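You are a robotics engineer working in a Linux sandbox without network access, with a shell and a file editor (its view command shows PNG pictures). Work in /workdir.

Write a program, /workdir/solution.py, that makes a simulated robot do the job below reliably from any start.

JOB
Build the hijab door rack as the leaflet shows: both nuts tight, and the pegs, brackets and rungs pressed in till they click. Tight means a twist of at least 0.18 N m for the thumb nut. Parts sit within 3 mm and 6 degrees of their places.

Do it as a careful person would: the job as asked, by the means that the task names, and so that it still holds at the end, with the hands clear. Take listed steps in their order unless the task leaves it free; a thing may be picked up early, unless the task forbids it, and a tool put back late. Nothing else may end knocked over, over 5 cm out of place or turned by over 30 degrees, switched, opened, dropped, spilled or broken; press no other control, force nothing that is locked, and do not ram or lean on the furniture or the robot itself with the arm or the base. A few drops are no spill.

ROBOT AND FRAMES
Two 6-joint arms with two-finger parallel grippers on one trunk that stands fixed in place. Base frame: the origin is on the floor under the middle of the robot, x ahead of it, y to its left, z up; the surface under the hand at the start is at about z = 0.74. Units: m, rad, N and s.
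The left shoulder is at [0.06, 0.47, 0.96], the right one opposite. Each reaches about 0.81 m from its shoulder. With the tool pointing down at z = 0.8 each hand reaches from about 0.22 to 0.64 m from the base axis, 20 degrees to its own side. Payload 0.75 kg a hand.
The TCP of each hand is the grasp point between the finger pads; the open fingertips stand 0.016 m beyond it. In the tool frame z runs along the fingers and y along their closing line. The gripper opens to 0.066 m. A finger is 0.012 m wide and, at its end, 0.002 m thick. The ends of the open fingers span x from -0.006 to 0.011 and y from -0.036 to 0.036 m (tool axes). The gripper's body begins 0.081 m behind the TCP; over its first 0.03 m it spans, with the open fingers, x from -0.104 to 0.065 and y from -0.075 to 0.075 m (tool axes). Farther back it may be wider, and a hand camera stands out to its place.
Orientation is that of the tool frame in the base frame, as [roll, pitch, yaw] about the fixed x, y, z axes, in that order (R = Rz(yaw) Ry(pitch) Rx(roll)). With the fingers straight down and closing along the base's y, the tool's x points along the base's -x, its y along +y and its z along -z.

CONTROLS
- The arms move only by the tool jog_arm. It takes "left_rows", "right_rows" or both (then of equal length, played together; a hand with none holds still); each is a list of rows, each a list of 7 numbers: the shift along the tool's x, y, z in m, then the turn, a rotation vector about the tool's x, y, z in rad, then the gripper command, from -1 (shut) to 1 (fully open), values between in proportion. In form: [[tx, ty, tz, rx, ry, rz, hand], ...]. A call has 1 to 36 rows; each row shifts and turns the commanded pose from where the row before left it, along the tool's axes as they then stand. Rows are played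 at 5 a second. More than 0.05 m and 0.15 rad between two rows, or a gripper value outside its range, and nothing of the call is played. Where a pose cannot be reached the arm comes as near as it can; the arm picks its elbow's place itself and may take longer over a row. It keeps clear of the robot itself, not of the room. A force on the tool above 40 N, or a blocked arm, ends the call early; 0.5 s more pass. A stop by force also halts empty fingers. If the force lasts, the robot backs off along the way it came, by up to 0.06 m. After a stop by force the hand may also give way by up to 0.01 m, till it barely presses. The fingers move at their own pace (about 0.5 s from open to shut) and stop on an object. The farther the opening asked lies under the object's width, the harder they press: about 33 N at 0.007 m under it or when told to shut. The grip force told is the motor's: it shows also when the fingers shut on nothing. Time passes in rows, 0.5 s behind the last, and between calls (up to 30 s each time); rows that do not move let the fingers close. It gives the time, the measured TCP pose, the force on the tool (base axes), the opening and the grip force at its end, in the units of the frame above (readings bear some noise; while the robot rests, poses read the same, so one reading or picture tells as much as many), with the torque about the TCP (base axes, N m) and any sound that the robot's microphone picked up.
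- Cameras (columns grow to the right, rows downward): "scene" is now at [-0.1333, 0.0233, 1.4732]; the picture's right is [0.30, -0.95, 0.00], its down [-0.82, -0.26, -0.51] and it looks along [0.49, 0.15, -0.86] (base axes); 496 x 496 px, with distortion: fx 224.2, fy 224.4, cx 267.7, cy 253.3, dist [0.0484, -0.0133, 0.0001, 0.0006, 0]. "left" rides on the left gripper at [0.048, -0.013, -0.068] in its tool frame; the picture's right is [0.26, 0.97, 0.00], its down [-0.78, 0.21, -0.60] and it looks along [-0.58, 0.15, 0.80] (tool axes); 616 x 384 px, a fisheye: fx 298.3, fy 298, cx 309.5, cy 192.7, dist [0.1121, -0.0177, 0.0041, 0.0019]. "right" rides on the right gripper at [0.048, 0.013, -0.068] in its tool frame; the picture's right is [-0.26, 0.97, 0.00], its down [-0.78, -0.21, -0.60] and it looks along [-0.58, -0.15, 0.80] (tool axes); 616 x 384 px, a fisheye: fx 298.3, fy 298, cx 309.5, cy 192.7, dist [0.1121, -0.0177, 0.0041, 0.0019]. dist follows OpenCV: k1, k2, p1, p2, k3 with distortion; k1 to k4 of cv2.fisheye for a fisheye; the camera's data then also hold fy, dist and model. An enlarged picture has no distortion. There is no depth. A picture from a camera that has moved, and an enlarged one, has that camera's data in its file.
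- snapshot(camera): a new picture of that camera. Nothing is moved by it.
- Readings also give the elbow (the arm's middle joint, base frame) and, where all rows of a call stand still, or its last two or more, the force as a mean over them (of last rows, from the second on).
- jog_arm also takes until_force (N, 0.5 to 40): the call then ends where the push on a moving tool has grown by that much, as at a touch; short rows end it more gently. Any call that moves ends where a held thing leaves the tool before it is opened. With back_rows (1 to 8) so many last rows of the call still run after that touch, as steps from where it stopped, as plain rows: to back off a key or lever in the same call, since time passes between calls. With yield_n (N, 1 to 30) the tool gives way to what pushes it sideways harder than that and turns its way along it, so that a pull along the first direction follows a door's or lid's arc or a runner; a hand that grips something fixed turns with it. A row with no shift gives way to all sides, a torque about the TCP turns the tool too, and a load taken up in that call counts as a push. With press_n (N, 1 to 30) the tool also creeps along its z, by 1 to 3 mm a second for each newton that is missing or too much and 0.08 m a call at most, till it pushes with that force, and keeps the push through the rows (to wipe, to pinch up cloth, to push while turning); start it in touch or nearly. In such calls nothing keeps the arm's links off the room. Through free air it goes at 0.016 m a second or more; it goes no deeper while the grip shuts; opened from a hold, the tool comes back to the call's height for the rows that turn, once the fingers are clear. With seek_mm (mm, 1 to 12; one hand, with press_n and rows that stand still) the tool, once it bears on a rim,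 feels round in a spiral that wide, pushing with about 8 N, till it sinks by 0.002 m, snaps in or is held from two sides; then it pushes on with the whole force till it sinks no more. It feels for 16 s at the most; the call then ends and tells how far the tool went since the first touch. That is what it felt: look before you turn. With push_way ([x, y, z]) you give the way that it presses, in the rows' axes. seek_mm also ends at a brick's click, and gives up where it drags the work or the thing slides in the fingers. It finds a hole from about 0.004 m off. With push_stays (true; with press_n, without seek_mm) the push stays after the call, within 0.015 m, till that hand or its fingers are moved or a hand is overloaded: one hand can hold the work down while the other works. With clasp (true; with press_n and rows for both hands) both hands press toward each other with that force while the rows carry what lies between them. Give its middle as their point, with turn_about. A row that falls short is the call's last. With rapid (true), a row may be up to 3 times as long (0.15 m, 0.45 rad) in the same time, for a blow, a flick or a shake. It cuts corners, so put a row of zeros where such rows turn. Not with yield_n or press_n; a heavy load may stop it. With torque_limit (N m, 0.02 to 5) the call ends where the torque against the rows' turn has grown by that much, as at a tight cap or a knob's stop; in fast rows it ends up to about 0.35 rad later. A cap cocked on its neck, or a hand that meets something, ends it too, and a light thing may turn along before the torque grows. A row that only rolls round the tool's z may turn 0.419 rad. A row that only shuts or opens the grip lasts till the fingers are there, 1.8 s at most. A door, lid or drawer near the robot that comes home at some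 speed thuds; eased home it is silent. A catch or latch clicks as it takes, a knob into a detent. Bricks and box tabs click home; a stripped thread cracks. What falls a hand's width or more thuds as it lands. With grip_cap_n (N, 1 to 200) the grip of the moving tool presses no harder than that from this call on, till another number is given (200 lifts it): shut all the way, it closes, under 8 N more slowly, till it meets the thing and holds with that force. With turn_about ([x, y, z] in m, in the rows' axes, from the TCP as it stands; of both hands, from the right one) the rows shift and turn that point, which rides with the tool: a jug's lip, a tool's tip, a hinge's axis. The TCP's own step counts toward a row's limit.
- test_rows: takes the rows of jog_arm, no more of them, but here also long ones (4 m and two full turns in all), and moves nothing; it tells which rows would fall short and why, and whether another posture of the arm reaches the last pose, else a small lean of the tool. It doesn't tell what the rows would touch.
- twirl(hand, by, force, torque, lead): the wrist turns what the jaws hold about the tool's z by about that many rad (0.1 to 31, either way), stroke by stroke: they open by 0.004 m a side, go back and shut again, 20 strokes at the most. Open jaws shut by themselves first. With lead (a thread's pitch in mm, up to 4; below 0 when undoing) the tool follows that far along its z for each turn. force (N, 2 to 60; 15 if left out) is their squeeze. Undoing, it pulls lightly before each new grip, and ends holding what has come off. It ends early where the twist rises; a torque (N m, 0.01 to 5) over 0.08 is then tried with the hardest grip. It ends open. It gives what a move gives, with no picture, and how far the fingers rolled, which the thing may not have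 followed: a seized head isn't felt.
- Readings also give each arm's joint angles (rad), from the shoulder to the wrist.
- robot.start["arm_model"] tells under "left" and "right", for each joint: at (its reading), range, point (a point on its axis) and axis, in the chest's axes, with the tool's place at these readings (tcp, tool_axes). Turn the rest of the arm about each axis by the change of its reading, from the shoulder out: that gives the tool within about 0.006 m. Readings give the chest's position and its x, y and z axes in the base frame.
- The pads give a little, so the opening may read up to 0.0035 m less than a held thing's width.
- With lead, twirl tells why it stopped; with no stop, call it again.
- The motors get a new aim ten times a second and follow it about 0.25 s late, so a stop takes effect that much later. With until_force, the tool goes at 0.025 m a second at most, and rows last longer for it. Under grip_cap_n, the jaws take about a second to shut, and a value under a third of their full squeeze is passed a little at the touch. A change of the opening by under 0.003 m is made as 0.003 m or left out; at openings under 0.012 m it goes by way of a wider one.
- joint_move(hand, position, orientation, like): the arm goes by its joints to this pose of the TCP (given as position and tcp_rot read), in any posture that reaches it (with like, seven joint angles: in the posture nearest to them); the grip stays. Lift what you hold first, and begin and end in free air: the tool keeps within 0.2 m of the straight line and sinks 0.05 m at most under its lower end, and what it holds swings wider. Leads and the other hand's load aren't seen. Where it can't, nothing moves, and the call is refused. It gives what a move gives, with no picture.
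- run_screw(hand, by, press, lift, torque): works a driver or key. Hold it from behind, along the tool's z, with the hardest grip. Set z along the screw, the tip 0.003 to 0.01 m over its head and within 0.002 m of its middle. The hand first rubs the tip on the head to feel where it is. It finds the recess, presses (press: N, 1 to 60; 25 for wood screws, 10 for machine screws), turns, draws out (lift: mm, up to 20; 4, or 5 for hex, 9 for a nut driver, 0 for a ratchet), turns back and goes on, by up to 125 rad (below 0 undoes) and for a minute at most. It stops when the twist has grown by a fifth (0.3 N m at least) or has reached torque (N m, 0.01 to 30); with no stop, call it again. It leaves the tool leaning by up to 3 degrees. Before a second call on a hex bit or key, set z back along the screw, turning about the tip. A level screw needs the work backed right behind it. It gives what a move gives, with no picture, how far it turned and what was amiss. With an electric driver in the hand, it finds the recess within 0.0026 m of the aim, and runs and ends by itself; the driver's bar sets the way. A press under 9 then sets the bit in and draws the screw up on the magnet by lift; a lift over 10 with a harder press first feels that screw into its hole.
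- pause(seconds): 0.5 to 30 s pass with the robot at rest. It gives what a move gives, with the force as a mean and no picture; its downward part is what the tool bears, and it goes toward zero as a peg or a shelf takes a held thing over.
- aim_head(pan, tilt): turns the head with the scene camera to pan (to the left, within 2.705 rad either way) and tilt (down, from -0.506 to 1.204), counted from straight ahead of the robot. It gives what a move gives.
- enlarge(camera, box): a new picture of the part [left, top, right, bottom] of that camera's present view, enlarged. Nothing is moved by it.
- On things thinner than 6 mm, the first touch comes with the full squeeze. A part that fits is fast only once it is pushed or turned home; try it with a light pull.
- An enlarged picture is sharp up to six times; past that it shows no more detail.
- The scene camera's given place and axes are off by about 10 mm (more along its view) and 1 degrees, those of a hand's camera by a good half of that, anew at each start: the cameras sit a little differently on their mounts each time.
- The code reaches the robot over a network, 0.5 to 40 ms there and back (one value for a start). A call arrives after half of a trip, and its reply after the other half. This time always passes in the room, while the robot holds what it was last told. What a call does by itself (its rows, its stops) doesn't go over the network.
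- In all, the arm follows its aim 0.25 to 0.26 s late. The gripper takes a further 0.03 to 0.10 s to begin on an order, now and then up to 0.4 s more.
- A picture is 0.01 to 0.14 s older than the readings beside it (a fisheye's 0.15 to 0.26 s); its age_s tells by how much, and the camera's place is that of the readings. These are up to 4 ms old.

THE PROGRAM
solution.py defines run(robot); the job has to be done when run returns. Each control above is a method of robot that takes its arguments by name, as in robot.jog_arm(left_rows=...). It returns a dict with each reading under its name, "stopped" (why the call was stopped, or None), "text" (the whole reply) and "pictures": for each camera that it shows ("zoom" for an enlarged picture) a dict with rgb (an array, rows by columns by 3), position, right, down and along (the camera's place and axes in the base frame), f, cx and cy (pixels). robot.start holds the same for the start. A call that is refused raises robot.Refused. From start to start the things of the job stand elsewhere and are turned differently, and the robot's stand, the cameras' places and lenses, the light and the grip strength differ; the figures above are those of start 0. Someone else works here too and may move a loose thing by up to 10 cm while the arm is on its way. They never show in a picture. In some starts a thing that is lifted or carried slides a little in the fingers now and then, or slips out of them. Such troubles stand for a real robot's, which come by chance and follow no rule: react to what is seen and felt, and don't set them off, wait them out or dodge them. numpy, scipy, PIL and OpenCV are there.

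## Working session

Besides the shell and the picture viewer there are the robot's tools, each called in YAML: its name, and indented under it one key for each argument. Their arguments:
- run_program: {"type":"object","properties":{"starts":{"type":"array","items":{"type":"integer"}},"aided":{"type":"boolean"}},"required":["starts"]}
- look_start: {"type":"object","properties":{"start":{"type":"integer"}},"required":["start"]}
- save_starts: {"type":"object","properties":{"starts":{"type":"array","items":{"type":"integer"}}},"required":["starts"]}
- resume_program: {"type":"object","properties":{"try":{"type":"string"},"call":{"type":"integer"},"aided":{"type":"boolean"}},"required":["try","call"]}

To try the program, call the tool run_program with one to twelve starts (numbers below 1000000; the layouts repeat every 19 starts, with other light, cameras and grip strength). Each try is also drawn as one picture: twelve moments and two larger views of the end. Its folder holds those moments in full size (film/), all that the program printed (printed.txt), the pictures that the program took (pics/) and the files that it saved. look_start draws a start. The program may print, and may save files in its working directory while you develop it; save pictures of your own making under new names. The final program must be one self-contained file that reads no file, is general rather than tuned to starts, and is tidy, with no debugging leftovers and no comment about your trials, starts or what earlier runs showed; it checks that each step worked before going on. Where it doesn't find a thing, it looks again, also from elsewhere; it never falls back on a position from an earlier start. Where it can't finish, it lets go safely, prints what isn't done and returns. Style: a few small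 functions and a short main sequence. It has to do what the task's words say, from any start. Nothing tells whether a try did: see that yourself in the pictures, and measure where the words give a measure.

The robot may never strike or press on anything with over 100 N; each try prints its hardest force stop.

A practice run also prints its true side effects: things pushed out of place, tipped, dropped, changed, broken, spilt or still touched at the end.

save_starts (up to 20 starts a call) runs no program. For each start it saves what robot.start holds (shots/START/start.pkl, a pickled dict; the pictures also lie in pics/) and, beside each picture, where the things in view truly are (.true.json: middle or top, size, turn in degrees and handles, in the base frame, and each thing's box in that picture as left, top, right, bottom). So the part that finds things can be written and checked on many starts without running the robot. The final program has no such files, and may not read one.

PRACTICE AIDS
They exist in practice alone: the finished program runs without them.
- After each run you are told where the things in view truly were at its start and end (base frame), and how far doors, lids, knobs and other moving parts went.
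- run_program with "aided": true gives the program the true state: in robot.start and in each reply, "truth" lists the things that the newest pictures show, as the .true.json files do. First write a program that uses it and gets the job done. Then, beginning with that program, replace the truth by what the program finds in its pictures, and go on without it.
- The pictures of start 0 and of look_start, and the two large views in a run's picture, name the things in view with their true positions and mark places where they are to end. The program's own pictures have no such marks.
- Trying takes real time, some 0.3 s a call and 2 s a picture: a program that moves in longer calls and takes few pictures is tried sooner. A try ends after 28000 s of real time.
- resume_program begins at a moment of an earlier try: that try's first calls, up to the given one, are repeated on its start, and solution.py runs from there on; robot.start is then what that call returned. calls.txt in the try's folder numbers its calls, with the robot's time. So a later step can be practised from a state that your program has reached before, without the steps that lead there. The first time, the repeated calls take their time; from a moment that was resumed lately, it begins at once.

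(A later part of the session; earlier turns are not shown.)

resume_program:
  try: "runs/018_start0"
  call: 130

```text
start 0: the program ran to its end; ended at 167 s after 9 calls; force stops 0; side effects: none; picture: runs/019_start0/film.png
truly, at the start (base frame, m): rack frame middle [0.501, 0.216, 0.755], turned -87.0 degrees; hanging plate middle [0.499, 0.559, 0.755], turned -85.0 degrees; hanging plate middle [0.596, 0.568, 0.755], turned -85.0 degrees; rung bracket middle [0.448, -0.211, 0.761], turned -89.0 degrees; rung bracket middle [0.359, -0.174, 0.761], turned -100.0 degrees; rung bracket middle [0.494, -0.184, 0.761], turned -83.0 degrees; rung bracket middle [0.483, -0.146, 0.761], turned -86.0 degrees; rung bracket middle [0.612, -0.178, 0.761], turned -90.0 degrees; rung bracket middle [0.554, -0.183, 0.761], turned -98.0 degrees; rung middle [0.455, -0.009, 0.759], turned 1.0 degrees; rung middle [0.456, -0.057, 0.759], turned 1.0 degrees; rung middle [0.456, -0.105, 0.759], turned 1.0 degrees; scarf peg middle [0.379, 0.457, 0.773], turned 82.0 degrees; scarf peg middle [0.432, 0.45, 0.773], turned 82.0 degrees; scarf peg middle [0.486, 0.442, 0.773], turned 82.0 degrees; scarf peg middle [0.539, 0.435, 0.773], turned 82.0 degrees
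truly, at the end (base frame, m): rack frame middle [0.358, 0.223, 0.755], turned -90.0 degrees; hanging plate middle [0.484, 0.373, 0.756], turned -90.0 degrees; hanging plate middle [0.485, 0.074, 0.756], turned -90.0 degrees; rung bracket middle [0.448, -0.211, 0.761], turned -89.0 degrees; rung bracket middle [0.359, -0.174, 0.761], turned -100.0 degrees; rung bracket middle [0.494, -0.184, 0.761], turned -83.0 degrees; rung bracket middle [0.483, -0.146, 0.761], turned -86.0 degrees; rung bracket middle [0.612, -0.178, 0.761], turned -90.0 degrees; rung bracket middle [0.554, -0.183, 0.761], turned -98.0 degrees; rung middle [0.455, -0.009, 0.759], turned 1.0 degrees; rung middle [0.456, -0.057, 0.759], turned 1.0 degrees; rung middle [0.456, -0.105, 0.759], turned 1.0 degrees; scarf peg middle [0.379, 0.457, 0.773], turned 82.0 degrees; scarf peg middle [0.432, 0.45, 0.773], turned 82.0 degrees; scarf peg middle [0.486, 0.442, 0.773], turned 82.0 degrees; scarf peg middle [0.539, 0.435, 0.773], turned 82.0 degrees
```

```bash
cd /workdir; cat $(ls -d runs/*/ | tail -1)notes.txt | cut -c1-400
```

```text
[131]   >> twirl the jaws are shut, and hold nothing ['fingers rolled: 0.0', 'strokes: 0', 'stopped: the jaws are shut, and hold nothing']
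[131] twirled 159.3 [-170.19   75.34    4.81    1.55    3.58 -124.87] [0.5, -0.1, -1.3] 0.00
[133] frame 0.90 [-0.11 -0.29  0.58  0.06  0.26  0.18]
[133] see nut_on 0.00 0 [0. 0. 0. 0. 0. 0.]
[133] [0. 0. 3. 0. 0. 0.]
[134]   >> twirl the jaws are shut, and hold nothing ['fingers rolled: 0.0', 'strokes: 0', 'stopped: the jaws are shut, and hold nothing']
[134] twirled 162.6 [-169.18   75.59    3.27    1.34    3.33 -125.06] [0.7, -1.1, -1.8] 0.00
[136] frame 0.90 [ 0.01 -0.17 -0.31 -0.18  0.08 -0.11]
[136] see nut_on 0.00 0 [0. 0. 0. 0. 0. 0.]
[136] [-0.  0.  3.  0.  0.  0.]
[137]   >> twirl the jaws are shut, and hold nothing ['fingers rolled: 0.0', 'strokes: 0', 'stopped: the jaws are shut, and hold nothing']
[137] twirled 165.9 [-169.54   75.53    3.21    1.42    3.26 -124.95] [1.1, -0.1, 0.3] 0.00
[139] frame 0.91 [-0.02 -0.14 -0.    0.02 -0.01 -0.03]
[139] see nut_on 0.00 0 [0. 0. 0. 0. 0. 0.]
[139] [0. 0. 3. 0. 0. 0.]
```

```bash
cd /workdir && ls && ls dev src runs
```

```text
build.py
dev
pics
runs
shots
solution.py
src
start0
dev:
base0.py
c1.py
c2.py
c3.py
c4.py
core.py
e1.py
e2.py
e3.py
e4.py
e5.py
e6.py
e7.py
ecommon.py
g1.pkl
g1.py
g2.py
g3.pkl
g3.py
g4.pkl
g4.py
g5.pkl
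g5.py
g6.pkl
g6.py
g7.py
geo.py
harness.py
logw.py
mkstate.py
mont.py
plot.py
state.py
util.py

runs:
002_start1
003_start0
004_start0
005_start0
006_start0
007_start0
008_start0
008_start10
009_start10
010_start10
011_start0
012_start0
013_start0
014_start0
015_start0
016_start0
017_start0
017_start10
017_start3
018_start0
019_start0

src:
a_core.py
b_parts.py
c_arm.py
```

```bash
cd /workdir && cat src/a_core.py src/b_parts.py
```

```text
import cv2
import numpy as np
from scipy.optimize import least_squares
from scipy.spatial import ConvexHull
from scipy.spatial.transform import Rotation

MM, DEG = 0.001, np.pi / 180


# ---------------------------------------------------------------- poses

def pose(position=(0, 0, 0), turn=(0, 0, 0)):
    """A 4 x 4 pose from a position and a rotation vector or matrix."""
    T = np.eye(4)
    T[:3, :3] = turn if np.ndim(turn) == 2 else cv2.Rodrigues(np.array(turn, float))[0]
    T[:3, 3] = position
    return T


def shift(x=0.0, y=0.0, z=0.0):
    return pose((x, y, z))


def spin(angle):
    return pose(turn=(0, 0, angle))


def pitch(angle):
    return pose(turn=(0, angle, 0))


def inv(T):
    return pose(-T[:3, :3].T @ T[:3, 3], T[:3, :3].T)


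def apply(T, points):
    return np.asarray(points) @ T[:3, :3].T + T[:3, 3]


def rotvec(R):
    return Rotation.from_matrix(R).as_rotvec()


def twist(T):
    return np.r_[T[:3, 3], rotvec(T[:3, :3])]


def nudge(T, step):
    return T @ pose(step[:3], step[3:])


def heading(T):
    return np.arctan2(T[1, 0], T[0, 0])


def unit(v):
    return v / (np.linalg.norm(v, axis=-1, keepdims=True) + 1e-12)


def wrap(angle, period=2 * np.pi):
    return (angle + period / 2) % period - period / 2


# ---------------------------------------------------------------- shapes

class Shape:
    """Edges (two ends and the normals of the two faces) and the convex solids that hide things."""

    def __init__(self, edges, solids):
        self.edges, self.solids = edges, solids

    def __add__(self, other):
        return Shape(np.concatenate([self.edges, other.edges]), self.solids + other.solids)

    def at(self, T):
        edges = self.edges @ T[:3, :3].T
        edges[:, :2] += T[:3, 3]
        return Shape(edges, [solid.at(T) for solid in self.solids])

    def outline(self, eye):
        """Which edges show from the eye: silhouettes, and creases that face it."""
        a, b, n1, n2 = self.edges.transpose(1, 0, 2)
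        sight = eye - (a + b) / 2
        front1, front2 = (sight * n1).sum(1) > 0, (sight * n2).sum(1) > 0
        return (front1 != front2) | (front1 & ((n1 * n2).sum(1) < 0.85))


class Solid:
    def __init__(self, corners, planes=None):
        self.corners = np.asarray(corners, float)
        if planes is None:
            planes = ConvexHull(self.corners).equations
            planes = planes[np.unique(planes.round(5), axis=0, return_index=True)[1]]
        self.planes = planes
        self.middle = self.corners.mean(0)
        self.radius = np.linalg.norm(self.corners - self.middle, axis=1).max()

    def at(self, T):
        return Solid(apply(T, self.corners), self.planes @ inv(T))

    def depth(self, points):
        """How far the points lie outside (roughly; below zero inside)."""
        return (points @ self.planes[:, :3].T + self.planes[:, 3]).max(1)

    def hides(self, eye, points, margin):
        rays = points - eye
        along = np.clip(rays @ (self.middle - eye) / (rays * rays).sum(1), 0, 1)
        near = np.linalg.norm(eye + along[:, None] * rays - self.middle, axis=1) < self.radius + 2 * abs(margin)
        if near.any():
            slope = rays[near] @ self.planes[:, :3].T + 1e-12
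            t = (margin - self.planes[:, :3] @ eye - self.planes[:, 3]) / slope
            near[near] = np.where(slope < 0, t, 0).max(1).clip(0) < np.where(slope > 0, t, 1).min(1).clip(None, 1)
        return near


def loft(rings, hole=False):
    """The body through stacked rings of points (counter-clockwise), or such a hole."""
    a = np.array(rings, float)
    b = np.roll(a, -1, 1)
    sides = unit(np.cross(b[1:] - a[:-1], a[1:] - b[:-1])) * (-1 if hole else 1)
    cap = np.broadcast_to(unit(np.cross(a[0], b[0]).sum(0)), (1, *a[0].shape))
    faces = np.concatenate([-cap, sides, cap])
    around = np.stack([a, b, faces[:-1], faces[1:]], 2)
    upright = np.stack([a[:-1], a[1:], np.roll(sides, 1, 1), sides], 2)
    if hole:
        return Shape(around[-1], [])
    edges = np.concatenate([around, upright]).reshape(-1, 4, 3)
    return Shape(edges, [Solid(np.concatenate(a[k:k + 2])) for k in range(len(a) - 1)])


def ring(outline, z):
    return np.c_[outline, np.full(len(outline), z)] * MM


def arc(x, y, radius, start=0, end=360, n=24):
    angles = np.linspace(start, end, n, endpoint=end - start < 360) * DEG
    return np.c_[x + radius * np.cos(angles), y + radius * np.sin(angles)]


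def lathe(profile, x=0, y=0, n=24, hole=False):
    return loft([ring(arc(x, y, r, n=n), z) for r, z in profile], hole)


def block(x, y, levels):
    """A body of stacked rectangles, each given as half length, half width and height (mm)."""
    return loft([ring([(x - a, y - b), (x + a, y - b), (x + a, y + b), (x - a, y + b)], z) for a, b, z in levels])


def union(shapes):
    """Shapes put together, without the edges along which their faces run on flush."""
    return sum(shapes[1:], shapes[0])


# ---------------------------------------------------------------- pictures

class View:
    """A picture with its lens and the camera's pose."""

    def __init__(self, picture, camera=None):
        self.rgb = np.asarray(picture['rgb'])
        self.image = cv2.GaussianBlur(self.rgb.astype(np.float32), (0, 0), 0.6)
        self.focal = np.array([picture['f'], picture.get('fy', picture['f'])])
        self.middle = np.array([picture['cx'], picture['cy']])
        self.dist = np.array(picture.get('dist', np.zeros(4)))
        self.fisheye = picture.get('model') == 'fisheye'
        axes = Rotation.from_matrix(np.array([picture[k] for k in ('right', 'down', 'along')]).T)
        self.told = pose(picture['position'], axes.as_matrix())
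        self.camera = self.told if camera is None else camera
        self.blinds, self.fields = [], {}

    def pixels(self, points):
        p = (points - self.camera[:3, 3]) @ self.camera[:3, :3]
        r = np.hypot(p[..., 0], p[..., 1]) + 1e-12
        t = np.arctan2(r, p[..., 2]) if self.fisheye else r / np.maximum(p[..., 2], 1e-6)
        k = self.dist if self.fisheye else (*self.dist[:2], 0, 0)
        t2 = np.minimum(t * t, 3)
        bent = t * (1 + t2 * (k[0] + t2 * (k[1] + t2 * (k[2] + t2 * k[3]))))
        return self.middle + self.focal * p[..., :2] * (bent / r)[..., None]

    def inside(self, uv, border=4):
        return ((uv > border) & (uv < np.array(self.rgb.shape[1::-1]) - 1 - border)).all(-1)

    def samples(self, shape, T, spacing=3.0):
        """Points and directions (in the shape's axes) along those of its edges that show."""
        eye = apply(inv(T), self.camera[:3, 3])
        index = np.flatnonzero(shape.outline(eye))
        a, b = shape.edges[index, 0], shape.edges[index, 1]
        nearest = a + (b - a) * np.clip(((eye - a) * (b - a)).sum(1) / ((b - a) ** 2).sum(1), 0.25, 0.75)[:, None]
        sight = nearest - eye
        length = np.linalg.norm(np.cross(b - a, sight), axis=1) / (sight ** 2).sum(1) * self.focal[0]
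        ends = np.cumsum(np.minimum(length, 600))
        marks = np.arange(spacing / 2, ends[-1], spacing)
        i = np.searchsorted(ends, marks)
        part = ((ends[i] - marks) / np.minimum(length[i], 600))[:, None]
        points = b[i] + (a[i] - b[i]) * part
        keep = self.inside(self.pixels(apply(T, points)))
        for solid in shape.solids:
            keep[keep] = ~solid.hides(eye, points[keep], -0.1 * MM)
        for solid, margin in self.blinds:
            keep[keep] = ~solid.hides(self.camera[:3, 3], apply(T, points[keep]), margin)
        self.last = index[i][keep], part[keep]  # DEV
        return points[keep], unit(b - a)[i][keep]

    def normals(self, points, directions):
        uv = self.pixels(points)
        along = unit(self.pixels(points + directions * 1e-5) - uv)
        return uv, along[:, ::-1] * [1, -1]

    def steps(self, uv, normals, reach):
        """Offsets and strengths of the steps in colour across each edge point."""
        offsets = np.arange(-reach - 1, reach + 1.01, 0.5)
        line = (uv[:, None] + offsets[:, None] * normals[:, None]).astype(np.float32)
        side = (normals[:, None, ::-1] * [1, -1]).astype(np.float32)
        profile = sum(cv2.remap(self.image, line + k * side, None, cv2.INTER_LINEAR,
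                                borderMode=cv2.BORDER_REPLICATE) for k in (-1, 0, 1)) / 3
        slope = np.linalg.norm(profile[:, 2:] - profile[:, :-2], axis=2)
        left, mid, right = slope[:, :-2], slope[:, 1:-1], slope[:, 2:]
        peak = (mid >= left) & (mid > right)
        fine = 0.25 * (left - right) / np.minimum(left - 2 * mid + right, -1e-9)
        faint = 0.05 * (profile[:, 2:-2].mean(2) + 25)
        return offsets[2:-2] + np.where(peak, fine, 0), np.where(peak, mid ** 2 / (mid ** 2 + faint ** 2), 0)

    def field(self, slack):
        """For 12 directions, how strong an edge across that direction is within slack pixels."""
        if slack not in self.fields:
            gx, gy = (cv2.Sobel(np.log(self.image + 25), -1, *d, scale=1 / 8) for d in ((1, 0), (0, 1)))
            xx, xy, yy = (cv2.GaussianBlur((a * b).sum(2), (0, 0), 1.0) for a, b in ((gx, gx), (gx, gy), (gy, gy)))
            power = np.hypot(xx - yy, 2 * xy)
            way, strength = np.arctan2(2 * xy, xx - yy), power / (power + 0.04 ** 2)
            disc = cv2.getStructuringElement(cv2.MORPH_ELLIPSE, (2 * slack - 1,) * 2)
            maps = [strength * np.exp(4 * (np.cos(way - k * np.pi / 6) - 1)).astype(np.float32) for k in range(12)]
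            self.fields[slack] = np.array([cv2.GaussianBlur(cv2.dilate(m, disc), (0, 0), slack / 2) for m in maps])
        return self.fields[slack]

    def rate(self, shape, T, moves, slack, count=120):
        """How well the shape's edges lie on the picture's after each of these small moves from T."""
        points, directions = self.samples(shape, T, 2.0)
        if len(points) < 8:
            return np.zeros(len(moves))
        pick = np.linspace(0, len(points) - 1, min(count, len(points))).astype(int)
        _, normals = self.normals(apply(T, points[pick]), directions[pick] @ T[:3, :3].T)
        way = np.round(np.arctan2(normals[:, 1], normals[:, 0]) * 12 / np.pi).astype(int) % 12
        poses = T @ moves
        uv = self.pixels(points[pick] @ poses[:, :3, :3].transpose(0, 2, 1) + poses[:, None, :3, 3])
        seen = self.inside(uv, 1)
        u, v = (np.round(uv) * seen[..., None]).astype(int).transpose(2, 0, 1)
        return np.where(seen, self.field(slack)[way, v, u], 0.2).mean(1)


def scatter(spread, count):
    """Small moves, spread at random as widely as given; the first is no move."""
    steps = np.random.default_rng(0).normal(size=(count, 6)) * spread
    steps[0] = 0
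    moves = np.tile(np.eye(4), (count, 1, 1))
    moves[:, :3, :3], moves[:, :3, 3] = Rotation.from_rotvec(steps[:, 3:]).as_matrix(), steps[:, :3]
    return moves


def fit(views, shape, T, spread, reaches=(6, 3, 1.5, 0.8), spacing=3.0):
    """Slide the shape's edges onto those of the pictures, from T and within about spread of it.

    Gives the pose, the share of the edges that found a match, and their number.
    """
    start, prior = T, np.diag(1 / np.square(spread))
    for reach in reaches:
        rows = []
        for view in views:
            points, directions = view.samples(shape, T, spacing)
            if len(points):
                uv, normals = view.normals(apply(T, points), directions @ T[:3, :3].T)
                moved = [view.pixels(apply(nudge(T, e), points)) - uv for e in np.eye(6) * 1e-6]
                jacobian = np.stack([(m * normals).sum(1) for m in moved], 1) / 1e-6
                rows.append((jacobian, *view.steps(uv, normals, np.ceil(2 * reach + 1))))
        if not rows:
            return start, 0.0, 0
        J, offsets, strengths = (np.concatenate(part) for part in zip(*rows))
        step, drift = np.zeros(6), twist(inv(start) @ T)
        for _ in range(6):
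            miss = offsets - (J @ step)[:, None]
            pull = strengths * np.exp(-0.5 * (miss / reach) ** 2)
            weight = pull.sum(1) / (pull.sum(1) + 0.25) / (2 * reach) ** 2
            residual = (pull * miss).sum(1) / (pull.sum(1) + 1e-9)
            step += np.linalg.solve(J.T * weight @ J + prior, J.T @ (weight * residual) - prior @ (drift + step))
        T = nudge(T, step)
    match = (strengths * np.exp(-0.5 * (offsets - (J @ step)[:, None]) ** 2)).max(1)
    fit.last = (J, residual, weight)  # DEV
    return T, float(match.mean()), len(match)


def locate(view, shape, T, spread, count=3000, slack=5, tries=6):
    """Fit the shape from the most promising of many guesses round T; the best fit wins."""
    moves = scatter(spread, count)
    order = np.argsort(-view.rate(shape, T, moves, slack))[:tries]
    fits = [fit([view], shape, T @ moves[i], spread, (slack, slack / 2, 1.5, 0.8)) for i in order]
    return max(fits, key=lambda found: found[1])


# ---------------------------------------------------------------- the kit and the gripper (sizes in mm)

TABLE = 0.74
BAR = 14
STUDS = [(-150, 118), (150, 118)]
HOLES = [(x, 105) for x in range(-100, 101, 50)]
TABS = [(x, y) for y in (35, -30, -95) for x in (-150, 150)]


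def frame_shape():
    def bar(x, y, a, b, top, seam):
        body = block(x, y, [(a, b, 0.5), (a, b, top)])
        return Shape(body.edges[~seam(body.edges[:, :2].mean(1) / MM)], body.solids)
    return union([block(0, 110, [(164, 25, 0.5), (164, 25, BAR)]),
                  bar(0, -127.4, 137, 7.5, 13.8, lambda middle: abs(middle[:, 0]) > 100)]
                 + [bar(x, -25, 13, 110, 13.6, lambda middle: middle[:, 1] > 60) for x in (-150, 150)]
                 + [lathe([(5, 0), (5, BAR)], x, y, hole=True) for x, y in HOLES]
                 + [lathe([(3, BAR), (3, 28.5), (2.1, 30)], x, y) for x, y in STUDS]
                 + [lathe([(2.5, BAR), (2.5, 17.4), (1.6, 19)], x, y - 17) for x, y in STUDS]
                 + [block(x, y, [(3.8, 6.8, BAR), (3.8, 6.8, 20), (2.3, 5.3, 22)]) for x, y in TABS])


def plate_shape():
    outline = np.r_[arc(9, -30, 3, -90, 0, 5), arc(3, 24, 9, 0, 90, 7),
                    arc(-3, 24, 9, 90, 180, 7), arc(-9, -30, 3, 180, 270, 5)]
    holes = [lathe([(r, 0), (r, 4)], 0, y, hole=True) for y, r in ((-26, 2.9), (-9, 3.5), (20, 7.2))]
    return union([loft([ring(outline, 0), ring(outline, 4)])] + holes)


def bracket_shape():
    outline = np.r_[[(-13, 0), (13, 0), (13, 42), (9, 42), (6.2, 37.8)], arc(0, 32.3, 6.2, 0, -180, 9),
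                    [(-6.2, 37.8), (-9, 42), (-13, 42)]]
    body = loft([ring(outline, -8), ring(outline, 8)]).at(pose(turn=[[0, 0, 1], [1, 0, 0], [0, 1, 0]]))
    blocks = [block(0, y, [(8, b, 0), (8, b, z)]) for y, b, z in ((0, 13, 26.1), (-9.6, 3.4, 37.8), (9.6, 3.4, 37.8))]
    return Shape(body.edges, union(blocks).solids)


def rung_shape():
    end = [(6, 158), (9, 163.5), (9, 168.4), (6, 172)]
    return lathe([(r, -z) for r, z in end[::-1]] + end).at(pitch(np.pi / 2))


def finger_shape(gap):
    """Both fingers, in the tool's axes."""
    edges, solids = [], []
    for side in (-1, 1):
        def point(x, z, out=0.0):
            return np.array([x - 0.6 - 0.0035 * z, side * (gap / 2 / MM + out + (16 - z) * 0.1024 + x * 0.016), z]) * MM
        lines = [((9, 15.8), (-0.9, 15.8)), ((9, 15.8), (18.56, -35)), ((-0.9, 15.8), (-20.77, -40)),
                 ((2.65, -1.93), (9.89, -40)), ((2.65, -1.93), (-10.98, -40)), ((9, 15.8, 1.52), (17.6, -29.92, 17.91))]
        edges += [[point(*a), point(*b), (1, 0, 0), (-1, 0, 0)] for a, b in lines]
        tip = [point(x, 15.7, out) for x in (9, -0.87) for out in (0, 1.4)]
        knee = [point(x, -32, out) for x in (18.1, -17.9) for out in (0, 19)]
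        root = [point(x, z, out) for x, z in ((29, -42), (31, -80), (-26, -55), (-26, -80)) for out in (0, 30)]
        solids += [Solid(tip + knee), Solid(knee + root)]
    return Shape(np.array(edges, float), solids)


FRAME, PLATE, BRACKET, RUNG = frame_shape(), plate_shape(), bracket_shape(), rung_shape()
NUT = lathe([(14.5, 0), (14.5, 9.3)], n=12) + lathe([(3.45, 0), (3.45, 9.3)], hole=True)
PEG = lathe([(9, 0), (9, 2.5), (5.4, 8.3), (5.4, 32), (10.5, 36.8), (10.5, 45.8), (7, 50)])
```

```bash
cd /workdir && cat src/c_arm.py dev/ecommon.py dev/harness.py build.py
```

```text
# ---------------------------------------------------------------- an arm

DOWN = pose(turn=np.diag([-1.0, 1.0, -1.0]))
OPEN = 0.066
JOINTS = [0, 1, 3, 4, 5, 6]
SAG = np.array([[0, 0.25, -0.57, 0, 0, 0], [0, 2.7, 0, 1.8, 1.8, 0]]) * DEG
PLAY = np.array([[0.24, 0.2, 0.5, 0.17, 0.19, 0.38], [0, -1.05, 0, 0, 0, 0]]) * DEG


def difference(A, B):
    """The shift and the turn from pose A to pose B, in the base's axes."""
    return np.r_[B[:3, 3] - A[:3, 3], cv2.Rodrigues(B[:3, :3] @ A[:3, :3].T)[0].ravel()]


def between(A, B, length=0.025, angle=0.07):
    """Poses in even steps along the straight way from A to B."""
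    way = difference(A, B)
    n = int(max(np.linalg.norm(way[:3]) / length, np.linalg.norm(way[3:]) / angle)) + 1
    return [pose(A[:3, 3] + way[:3] * k / n, pose(turn=way[3:] * k / n)[:3, :3] @ A[:3, :3]) for k in range(1, n + 1)]


class Arm:
    """One arm. Poses are true ones: the readings' errors are learnt from pictures and taken out."""

    def __init__(self, robot, hand):
        self.robot, self.hand = robot, hand
        model, chest = robot.start['arm_model'][hand], np.array(robot.start['chest position'])
        self.rest, self.limits = np.array(model['at'])[JOINTS], np.array(model['range'])[JOINTS].T
        self.points, self.axes = np.array(model['point'])[JOINTS] + chest, unit(np.array(model['axis'])[JOINTS])
        self.screws = np.zeros((6, 4, 4))
        self.screws[:, :3, :3] = np.cross(np.eye(3), self.axes[:, None])
        self.screws[:, :3, 3] = np.cross(self.points, self.axes)
        self.tip = pose(model['tcp'] + chest, Rotation.from_matrix(np.array(model['tool_axes']).T).as_matrix())
        self.errors, self.base, self.offsets, self.sights = np.zeros(12), np.eye(4), np.zeros(6), []
        self.opening, self.lead, self.way = OPEN, None, np.zeros(6)
        self.read(robot.start)
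        self.mount = inv(self.tool) @ View(robot.start['pictures'][hand]).told

    def chain(self, q):
        """The tool's pose as it reads at these joint angles, and its Jacobian."""
        T, points, axes = np.eye(4), [], []
        for screw, point, axis, angle in zip(self.screws, self.points, self.axes, q - self.rest):
            points.append(T[:3, :3] @ point + T[:3, 3])
            axes.append(T[:3, :3] @ axis)
            T = T + T @ screw @ (np.sin(angle) * np.eye(4) + (1 - np.cos(angle)) * screw)
        T = T @ self.tip
        return T, np.r_[np.cross(axes, T[:3, 3] - points).T, np.transpose(axes)]

    def unchain(self, goal, q):
        """Joint angles near q at which the tool reads as goal, or None."""
        for _ in range(40):
            T, J = self.chain(q)
            miss = difference(T, goal)
            if np.abs(miss).max() < 1e-6:
                return q
            step = np.linalg.solve(J.T @ J + 1e-5 * np.eye(6), J.T @ miss)
            q = q + step * min(1, 0.5 / np.abs(step).max())
            q[2] = max(q[2], 0.1)

    def solve(self, T, near=None):
        """The joint readings that bring the tool to the true pose T, or None."""
        q = self.unchain(inv(self.base) @ T, self.rest if near is None else near + self.offsets)
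        if q is not None:
            q = wrap(q - self.offsets)
            if ((q > self.limits[0] + 0.08) & (q < self.limits[1] - 0.08)).all():
                return q

    def read(self, reply):
        self.reply = {key.replace(self.hand + '_', ''): value for key, value in reply.items()}
        told = pose(self.reply['position'], Rotation.from_euler('xyz', self.reply['tcp_rot']).as_matrix())
        rough = np.array(self.reply['joint angles'])[JOINTS]
        fine = self.unchain(told, rough)
        self.q = fine if fine is not None and np.abs(fine - rough).max() < 0.02 else rough
        self.gap = self.reply['finger_gap']

    @property
    def tool(self):
        return self.base @ self.chain(self.q + self.offsets)[0]

    @property
    def goal(self):
        return self.base @ self.chain(self.plan + self.offsets)[0]

    def call(self, control, **options):
        self.read(getattr(self.robot, control)(**options))

    def jog(self, steps, **options):
        rows = [[*map(float, step), 2 * self.opening / OPEN - 1] for step in steps]
        self.call('jog_arm', **{self.hand + '_rows': rows}, **options)

    def aim(self, q):
        """The joint angles to ask for, so that the joints come to rest at q for all their sag and friction."""
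        self.way = np.clip(0.8 * self.way + (q - self.plan) / (0.3 * DEG), -1, 1)
        self.plan, lever = q, self.chain(q)[1][2]
        return q + SAG[0] + SAG[1] * lever + (PLAY[0] + PLAY[1] * lever) * self.way + self.trim

    def travel(self, T):
        """Go through free air to T."""
        self.plan, self.trim = self.q, np.zeros(6)
        self.lead = self.aim(self.solve(T))
        goal = self.chain(self.lead)[0]
        self.call('joint_move', hand=self.hand, position=goal[:3, 3].tolist(),
                  orientation=Rotation.from_matrix(goal[:3, :3]).as_euler('xyz').tolist(),
                  like=np.insert(self.lead, 2, 0).tolist())

    def follow(self, leads, **options):
        poses = [self.chain(q)[0] for q in [self.lead] + leads]
        self.lead = leads[-1]
        self.jog([twist(inv(a) @ b) for a, b in zip(poses, poses[1:])], **options)

    def line(self, T, pace=0.025, **options):
        """Go straight to T."""
        self.follow([self.aim(self.solve(waypoint, self.plan)) for waypoint in between(self.goal, T, pace)], **options)

    def miss(self, point):
        return apply(self.goal, point) - apply(self.tool, point)

    def correct(self, point):
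        """Let the wrist take out how far this point of the tool is off its goal, sideways."""
        T, J = self.chain(self.q + self.offsets)
        sway = (J[:3] + np.cross(J[3:].T, T[:3, :3] @ point).T)[:2, 3:5]
        step = np.linalg.solve(sway.T @ sway + 0.002 * np.eye(2), sway.T @ self.miss(point)[:2])
        step = np.clip(self.trim[3:5] + 0.85 * step, -1.5 * DEG, 1.5 * DEG) - self.trim[3:5]
        self.trim[3:5] += step
        self.follow([self.lead + np.r_[0, 0, 0, step, 0]])

    def settle(self, point, tolerance=0.6 * MM, rounds=5):
        for _ in range(rounds):
            note('settle', self.miss(point) / MM, self.trim[3:5] / DEG)  # DEV
            if np.linalg.norm(self.miss(point)[:2]) < tolerance:
                return
            self.correct(point)

    def grip(self, opening):
        self.opening = opening
        self.jog([np.zeros(6)] * 2)

    def look(self, around=None, radius=0.03):
        """A picture from the hand; enlarged round a point, if one is given."""
        self.call('pause', seconds=0.5)
        view = View(self.robot.snapshot(camera=self.hand)['pictures'][self.hand], self.tool @ self.mount)
        view.blinds = [(solid.at(self.tool), MM) for solid in finger_shape(self.gap).solids]
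        return view

    def find_mount(self, picture):
        """Where the camera truly sits on the hand, from the fingers' edges in its picture."""
        T, match, _ = locate(View(picture, self.mount), finger_shape(self.gap), np.eye(4),
                             [0.004] * 3 + [0.012] * 3, slack=8)
        self.mount = inv(T) @ self.mount
        return match

    def mounted(self, errors):
        return pose(self.points[0] + errors[:3], errors[3:6]) @ pose(-self.points[0])

    def learn(self, camera):
        """Refit the joints' offsets, knowing where the camera now truly is."""
        self.sights.append((self.q, camera @ inv(self.mount)))
        scatter_ = np.repeat([MM, 0.3 * DEG], 3)
        spread = np.r_[0.015, 0.015, 0.003, [0.008] * 3, [0.06] * 6]

        def misses(x):
            base = self.mounted(x)
            return np.r_[np.ravel([difference(base @ self.chain(q + x[6:])[0], T) / scatter_
                                   for q, T in self.sights]), x / spread]
        x = least_squares(misses, self.errors, loss='soft_l1').x
        self.errors, self.base, self.offsets = x, self.mounted(x), x[6:]
        note('learn', x[:3] / MM, x[3:] / DEG, 'res', misses(x)[:-12].reshape(-1, 6).std(0))  # DEV
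def true_pose(robot, name, k=0):
    t = [t for t in robot.truth if t['name'] == name][k]
    return shift(*t['centre'][:2], t['foot_top_z'][0]) @ spin(t['yaw'] * DEG)


def sight(arm, F, first):
    view = arm.look()
    pivot = view.camera
    shape = FRAME.at(inv(pivot) @ F)
    T, m, n = locate(view, shape, pivot, np.repeat([.012, .05], 3) if first else np.repeat([.004, .02], 3), count=6000, slack=7)
    note('sight', m, n, mm(inv(pivot) @ T))
    show('sight', view, [(shape, T)])
    return T @ inv(pivot) @ F, view


def hold(point, yaw=0, lean=0, pad=(4, 12)):
    return shift(*np.multiply(point, MM)) @ spin(yaw * DEG) @ pitch(-lean * DEG) @ DOWN @ shift(-pad[0] * MM, 0, -pad[1] * MM)


def up(T, h):
    return shift(z=h * MM) @ T


def see(arm, shape, T, spread, name, view=None):
    view = view or arm.look()
    S, m, n = locate(view, shape, T, np.multiply(spread, [MM] * 3 + [DEG] * 3), slack=7)
    note('see', name, m, n, mm(inv(T) @ S))
    show(name, view, [(shape, S)], 1.5)
    return S


def pick(arm, shape, T, G, opening, name, spread=(4, 4, 2, .5, .5, 4)):
    arm.travel(up(arm.tool, max(1, 880 - arm.tool[2, 3] * 1000)))
    arm.travel(up(T @ G, 100))
    arm.opening = opening * MM
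    arm.line(up(T @ G, 30))
    T = see(arm, shape, T, spread, name)
    arm.line(up(T @ G, 8))
    arm.settle((0, 0, .012), 1.0 * MM, 3)
    arm.line(T @ G)
    note('at grasp', mm(inv(T @ G) @ arm.tool))
    arm.grip(0)
    note('gap', arm.gap / MM, arm.reply['grip_force'], mm(inv(T @ G) @ arm.tool))
    H = inv(arm.tool) @ T
    arm.line(up(arm.goal, 30), pace=.01)
    arm.line(up(arm.goal, 80))
    H = inv(arm.tool) @ H0 if False else H
    view = arm.look()
    H = inv(arm.tool) @ see(arm, shape, arm.tool @ H, (2, 2, 2, 3, 3, 3), name + '_held', view)
    note('held', mm(H))
    return H


def frame_now(arm, F, view, held=None):
    if held:
        view.blinds += [(s.at(held[1]), MM) for s in held[0].solids]
    S, m, n = fit([view], FRAME, F, np.r_[[.003] * 3, [.004] * 3], (8, 4, 2, 1, .8))
    note('frame', m, n, mm(inv(F) @ S))
    show('frame', view, [(FRAME, S)] + ([held] if held else []), 1.5)
    return S


def start(robot):
    L, R = Arm(robot, 'left'), Arm(robot, 'right')
    for a in (L, R):
        note('mount', a.find_mount(robot.start['pictures'][a.hand]), mm(a.mount))
    F = true_pose(robot, 'rack frame')
    R.travel(shift(.3, -.4, 1.05) @ DOWN)
    for k, (x, y, z, yaw, tilt) in enumerate([(0, -100, 200, 0, 0), (-60, -40, 130, -50, 0), (-30, -100, 130, 40, 0), (40, -80, 130, 0, -15), (-120, 0, 110, -30, 10), (-60, 20, 150, 10, -20)]):
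        p = apply(F, np.array([x, y, z]) * MM)
        L.travel(shift(*p) @ spin(yaw * DEG) @ pitch(tilt * DEG) @ DOWN)
        S, view = sight(L, F, k == 0)
        L.learn(F @ inv(S) @ view.camera)
    G = shift(-.04, .110, .002) @ spin(0) @ pitch(-25 * DEG) @ DOWN @ shift(-.004, 0, -.018)
    L.travel(shift(z=.1) @ F @ G)
    L.line(shift(z=.03) @ F @ G)
    S, view = sight(L, F, False)
    L.learn(F @ inv(S) @ view.camera)
    L.line(F @ G)
    L.grip(0)
    F2 = shift(.36, .22, TABLE) @ spin(-90 * DEG)
    L.line(F2 @ G, pace=.012)
    L.grip(OPEN)
    L.line(shift(z=.1) @ F2 @ G)
    S, view = sight(L, F2, True)
    return L, R, shift(*S[:2, 3], TABLE) @ spin(heading(S))


def save(L, R, **more):
    keep('state', dict(L={k: v for k, v in L.__dict__.items() if k != 'robot'}, R={k: v for k, v in R.__dict__.items() if k != 'robot'}, calls=Logged.calls, **more))


def restore(robot):
    d = _pickle.loads(_zlib.decompress(_b64.b64decode(STATE)))
    for k in 'LR':
        a = Arm.__new__(Arm)
        a.__dict__.update({'way': np.zeros(6), **d[k]}, robot=robot)
        d[k] = a
    Logged.calls = d['calls']
    return d


def site(F, xy, z):
    return F @ shift(xy[0] * MM, xy[1] * MM, z * MM)


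def approach(L, F, shape, H, rel, top, name, point=(0, 0, 0)):
    """rel: the part's seat in the frame; top: mm above the seat where it first touches"""
    goal = lambda h: up(F @ rel @ inv(H), h)
    side = F[:3, 0] * (-.03 if rel[0, 3] > 0 else .03)
    stand = lambda h: pose(side - goal(0)[:3, 0] * [.015, .015, 0]) @ goal(h)
    L.travel(stand(top + 80))
    L.line(stand(top + 18))
    view = L.look()
    H = inv(L.tool) @ see(L, shape, L.tool @ H, (1, 1, 1, 2, 2, 2), name + '_held', view)
    F = frame_now(L, F, view, (shape, L.tool @ H))
    L.line(goal(top + 4))
    L.settle(apply(H, point))
    return F, H


def where(L, F, rel, H, what):
    note(what, mm(inv(F @ rel) @ L.tool @ H), L.reply['contact_force'], L.gap / MM)


import pickle as _pickle, traceback as _tb, base64 as _b64, zlib as _zlib
np.set_printoptions(linewidth=200, suppress=True, precision=2)
_NOTES = []


def note(*what):
    _NOTES.append(f'[{Logged.calls}] ' + ' '.join(f'{w:.2f}' if isinstance(w, float) else str(w) for w in what))


def show(name, view, items, scale=1.0, box=None):
    im = (255 * (np.ascontiguousarray(view.rgb) / 255.) ** 0.7).astype(np.uint8)
    im = cv2.resize(im, None, fx=scale, fy=scale, interpolation=cv2.INTER_CUBIC)
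    for k, (shape, T) in enumerate(items):
        p, _ = view.samples(shape, T, 6.0 / scale)
        for u, v in (view.pixels(apply(T, p)) + 0.5) * scale - 0.5:
            cv2.circle(im, (int(round(u * 16)), int(round(v * 16))), 10, [(0, 255, 0), (255, 0, 255), (0, 255, 255)][k % 3], -1, cv2.LINE_AA, 4)
    cv2.imwrite(f'v{Logged.calls:04d}_{name}.jpg', im[..., ::-1], [cv2.IMWRITE_JPEG_QUALITY, 92])


def mm(T):
    return twist(T) / ([MM] * 3 + [DEG] * 3)


def keep(name, thing):
    _pickle.dump(thing, open(f'k{Logged.calls:04d}_{name}.pkl', 'wb'))


class Logged:
    calls = 0

    def __init__(self, robot):
        self.robot, self.start, self.Refused, self.log = robot, robot.start, robot.Refused, []
        self.truth = robot.start.get('truth')

    def __getattr__(self, name):
        if name.startswith('_'):

        def call(**args):
            try:
                reply = getattr(self.robot, name)(**args)
            except self.Refused as e:
                note('REFUSED', name, e)
                raise
            Logged.calls += 1
            self.truth = reply.get('truth') or self.truth
            self.log.append((Logged.calls, name, args, {k: v for k, v in reply.items() if k != 'pictures'}))
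            known = ('time_s', 'left_', 'right_', 'chest', 'head pan', 'left joints', 'right joints')
            extra = [l for l in reply['text'].split('\n') if l.strip() and not l.startswith(known)]
            if name not in ('snapshot', 'enlarge') and (extra or reply['stopped']):
                note('  >>', name, reply['stopped'], extra)
            return reply
        return call

    def __getstate__(self):
        return {}

    def __setstate__(self, s):
        pass


_run = run


def run(robot):
    robot = Logged(robot)
    try:
        _run(robot)
    except BaseException:
        note(_tb.format_exc())
        print(_tb.format_exc()[-600:])
    finally:
        open('notes.txt', 'w').write('\n'.join(_NOTES) + '\n')
        _pickle.dump(robot.log, open('log.pkl', 'wb'))
"""python3 build.py [final | exp.py ...]"""
import sys,glob,re
a=sys.argv[1:]
s=''.join(open(f).read() for f in sorted(glob.glob('/workdir/src/*.py')))
if a==['final']:
    s=''.join(l for l in s.splitlines(True) if not l.rstrip().endswith('# DEV'))
else:
    s+=''.join('\n\n'+open(f).read() for f in a)+open('/workdir/dev/harness.py').read()
compile(s,'solution.py','exec')
open('/workdir/solution.py','w').write(s)
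```

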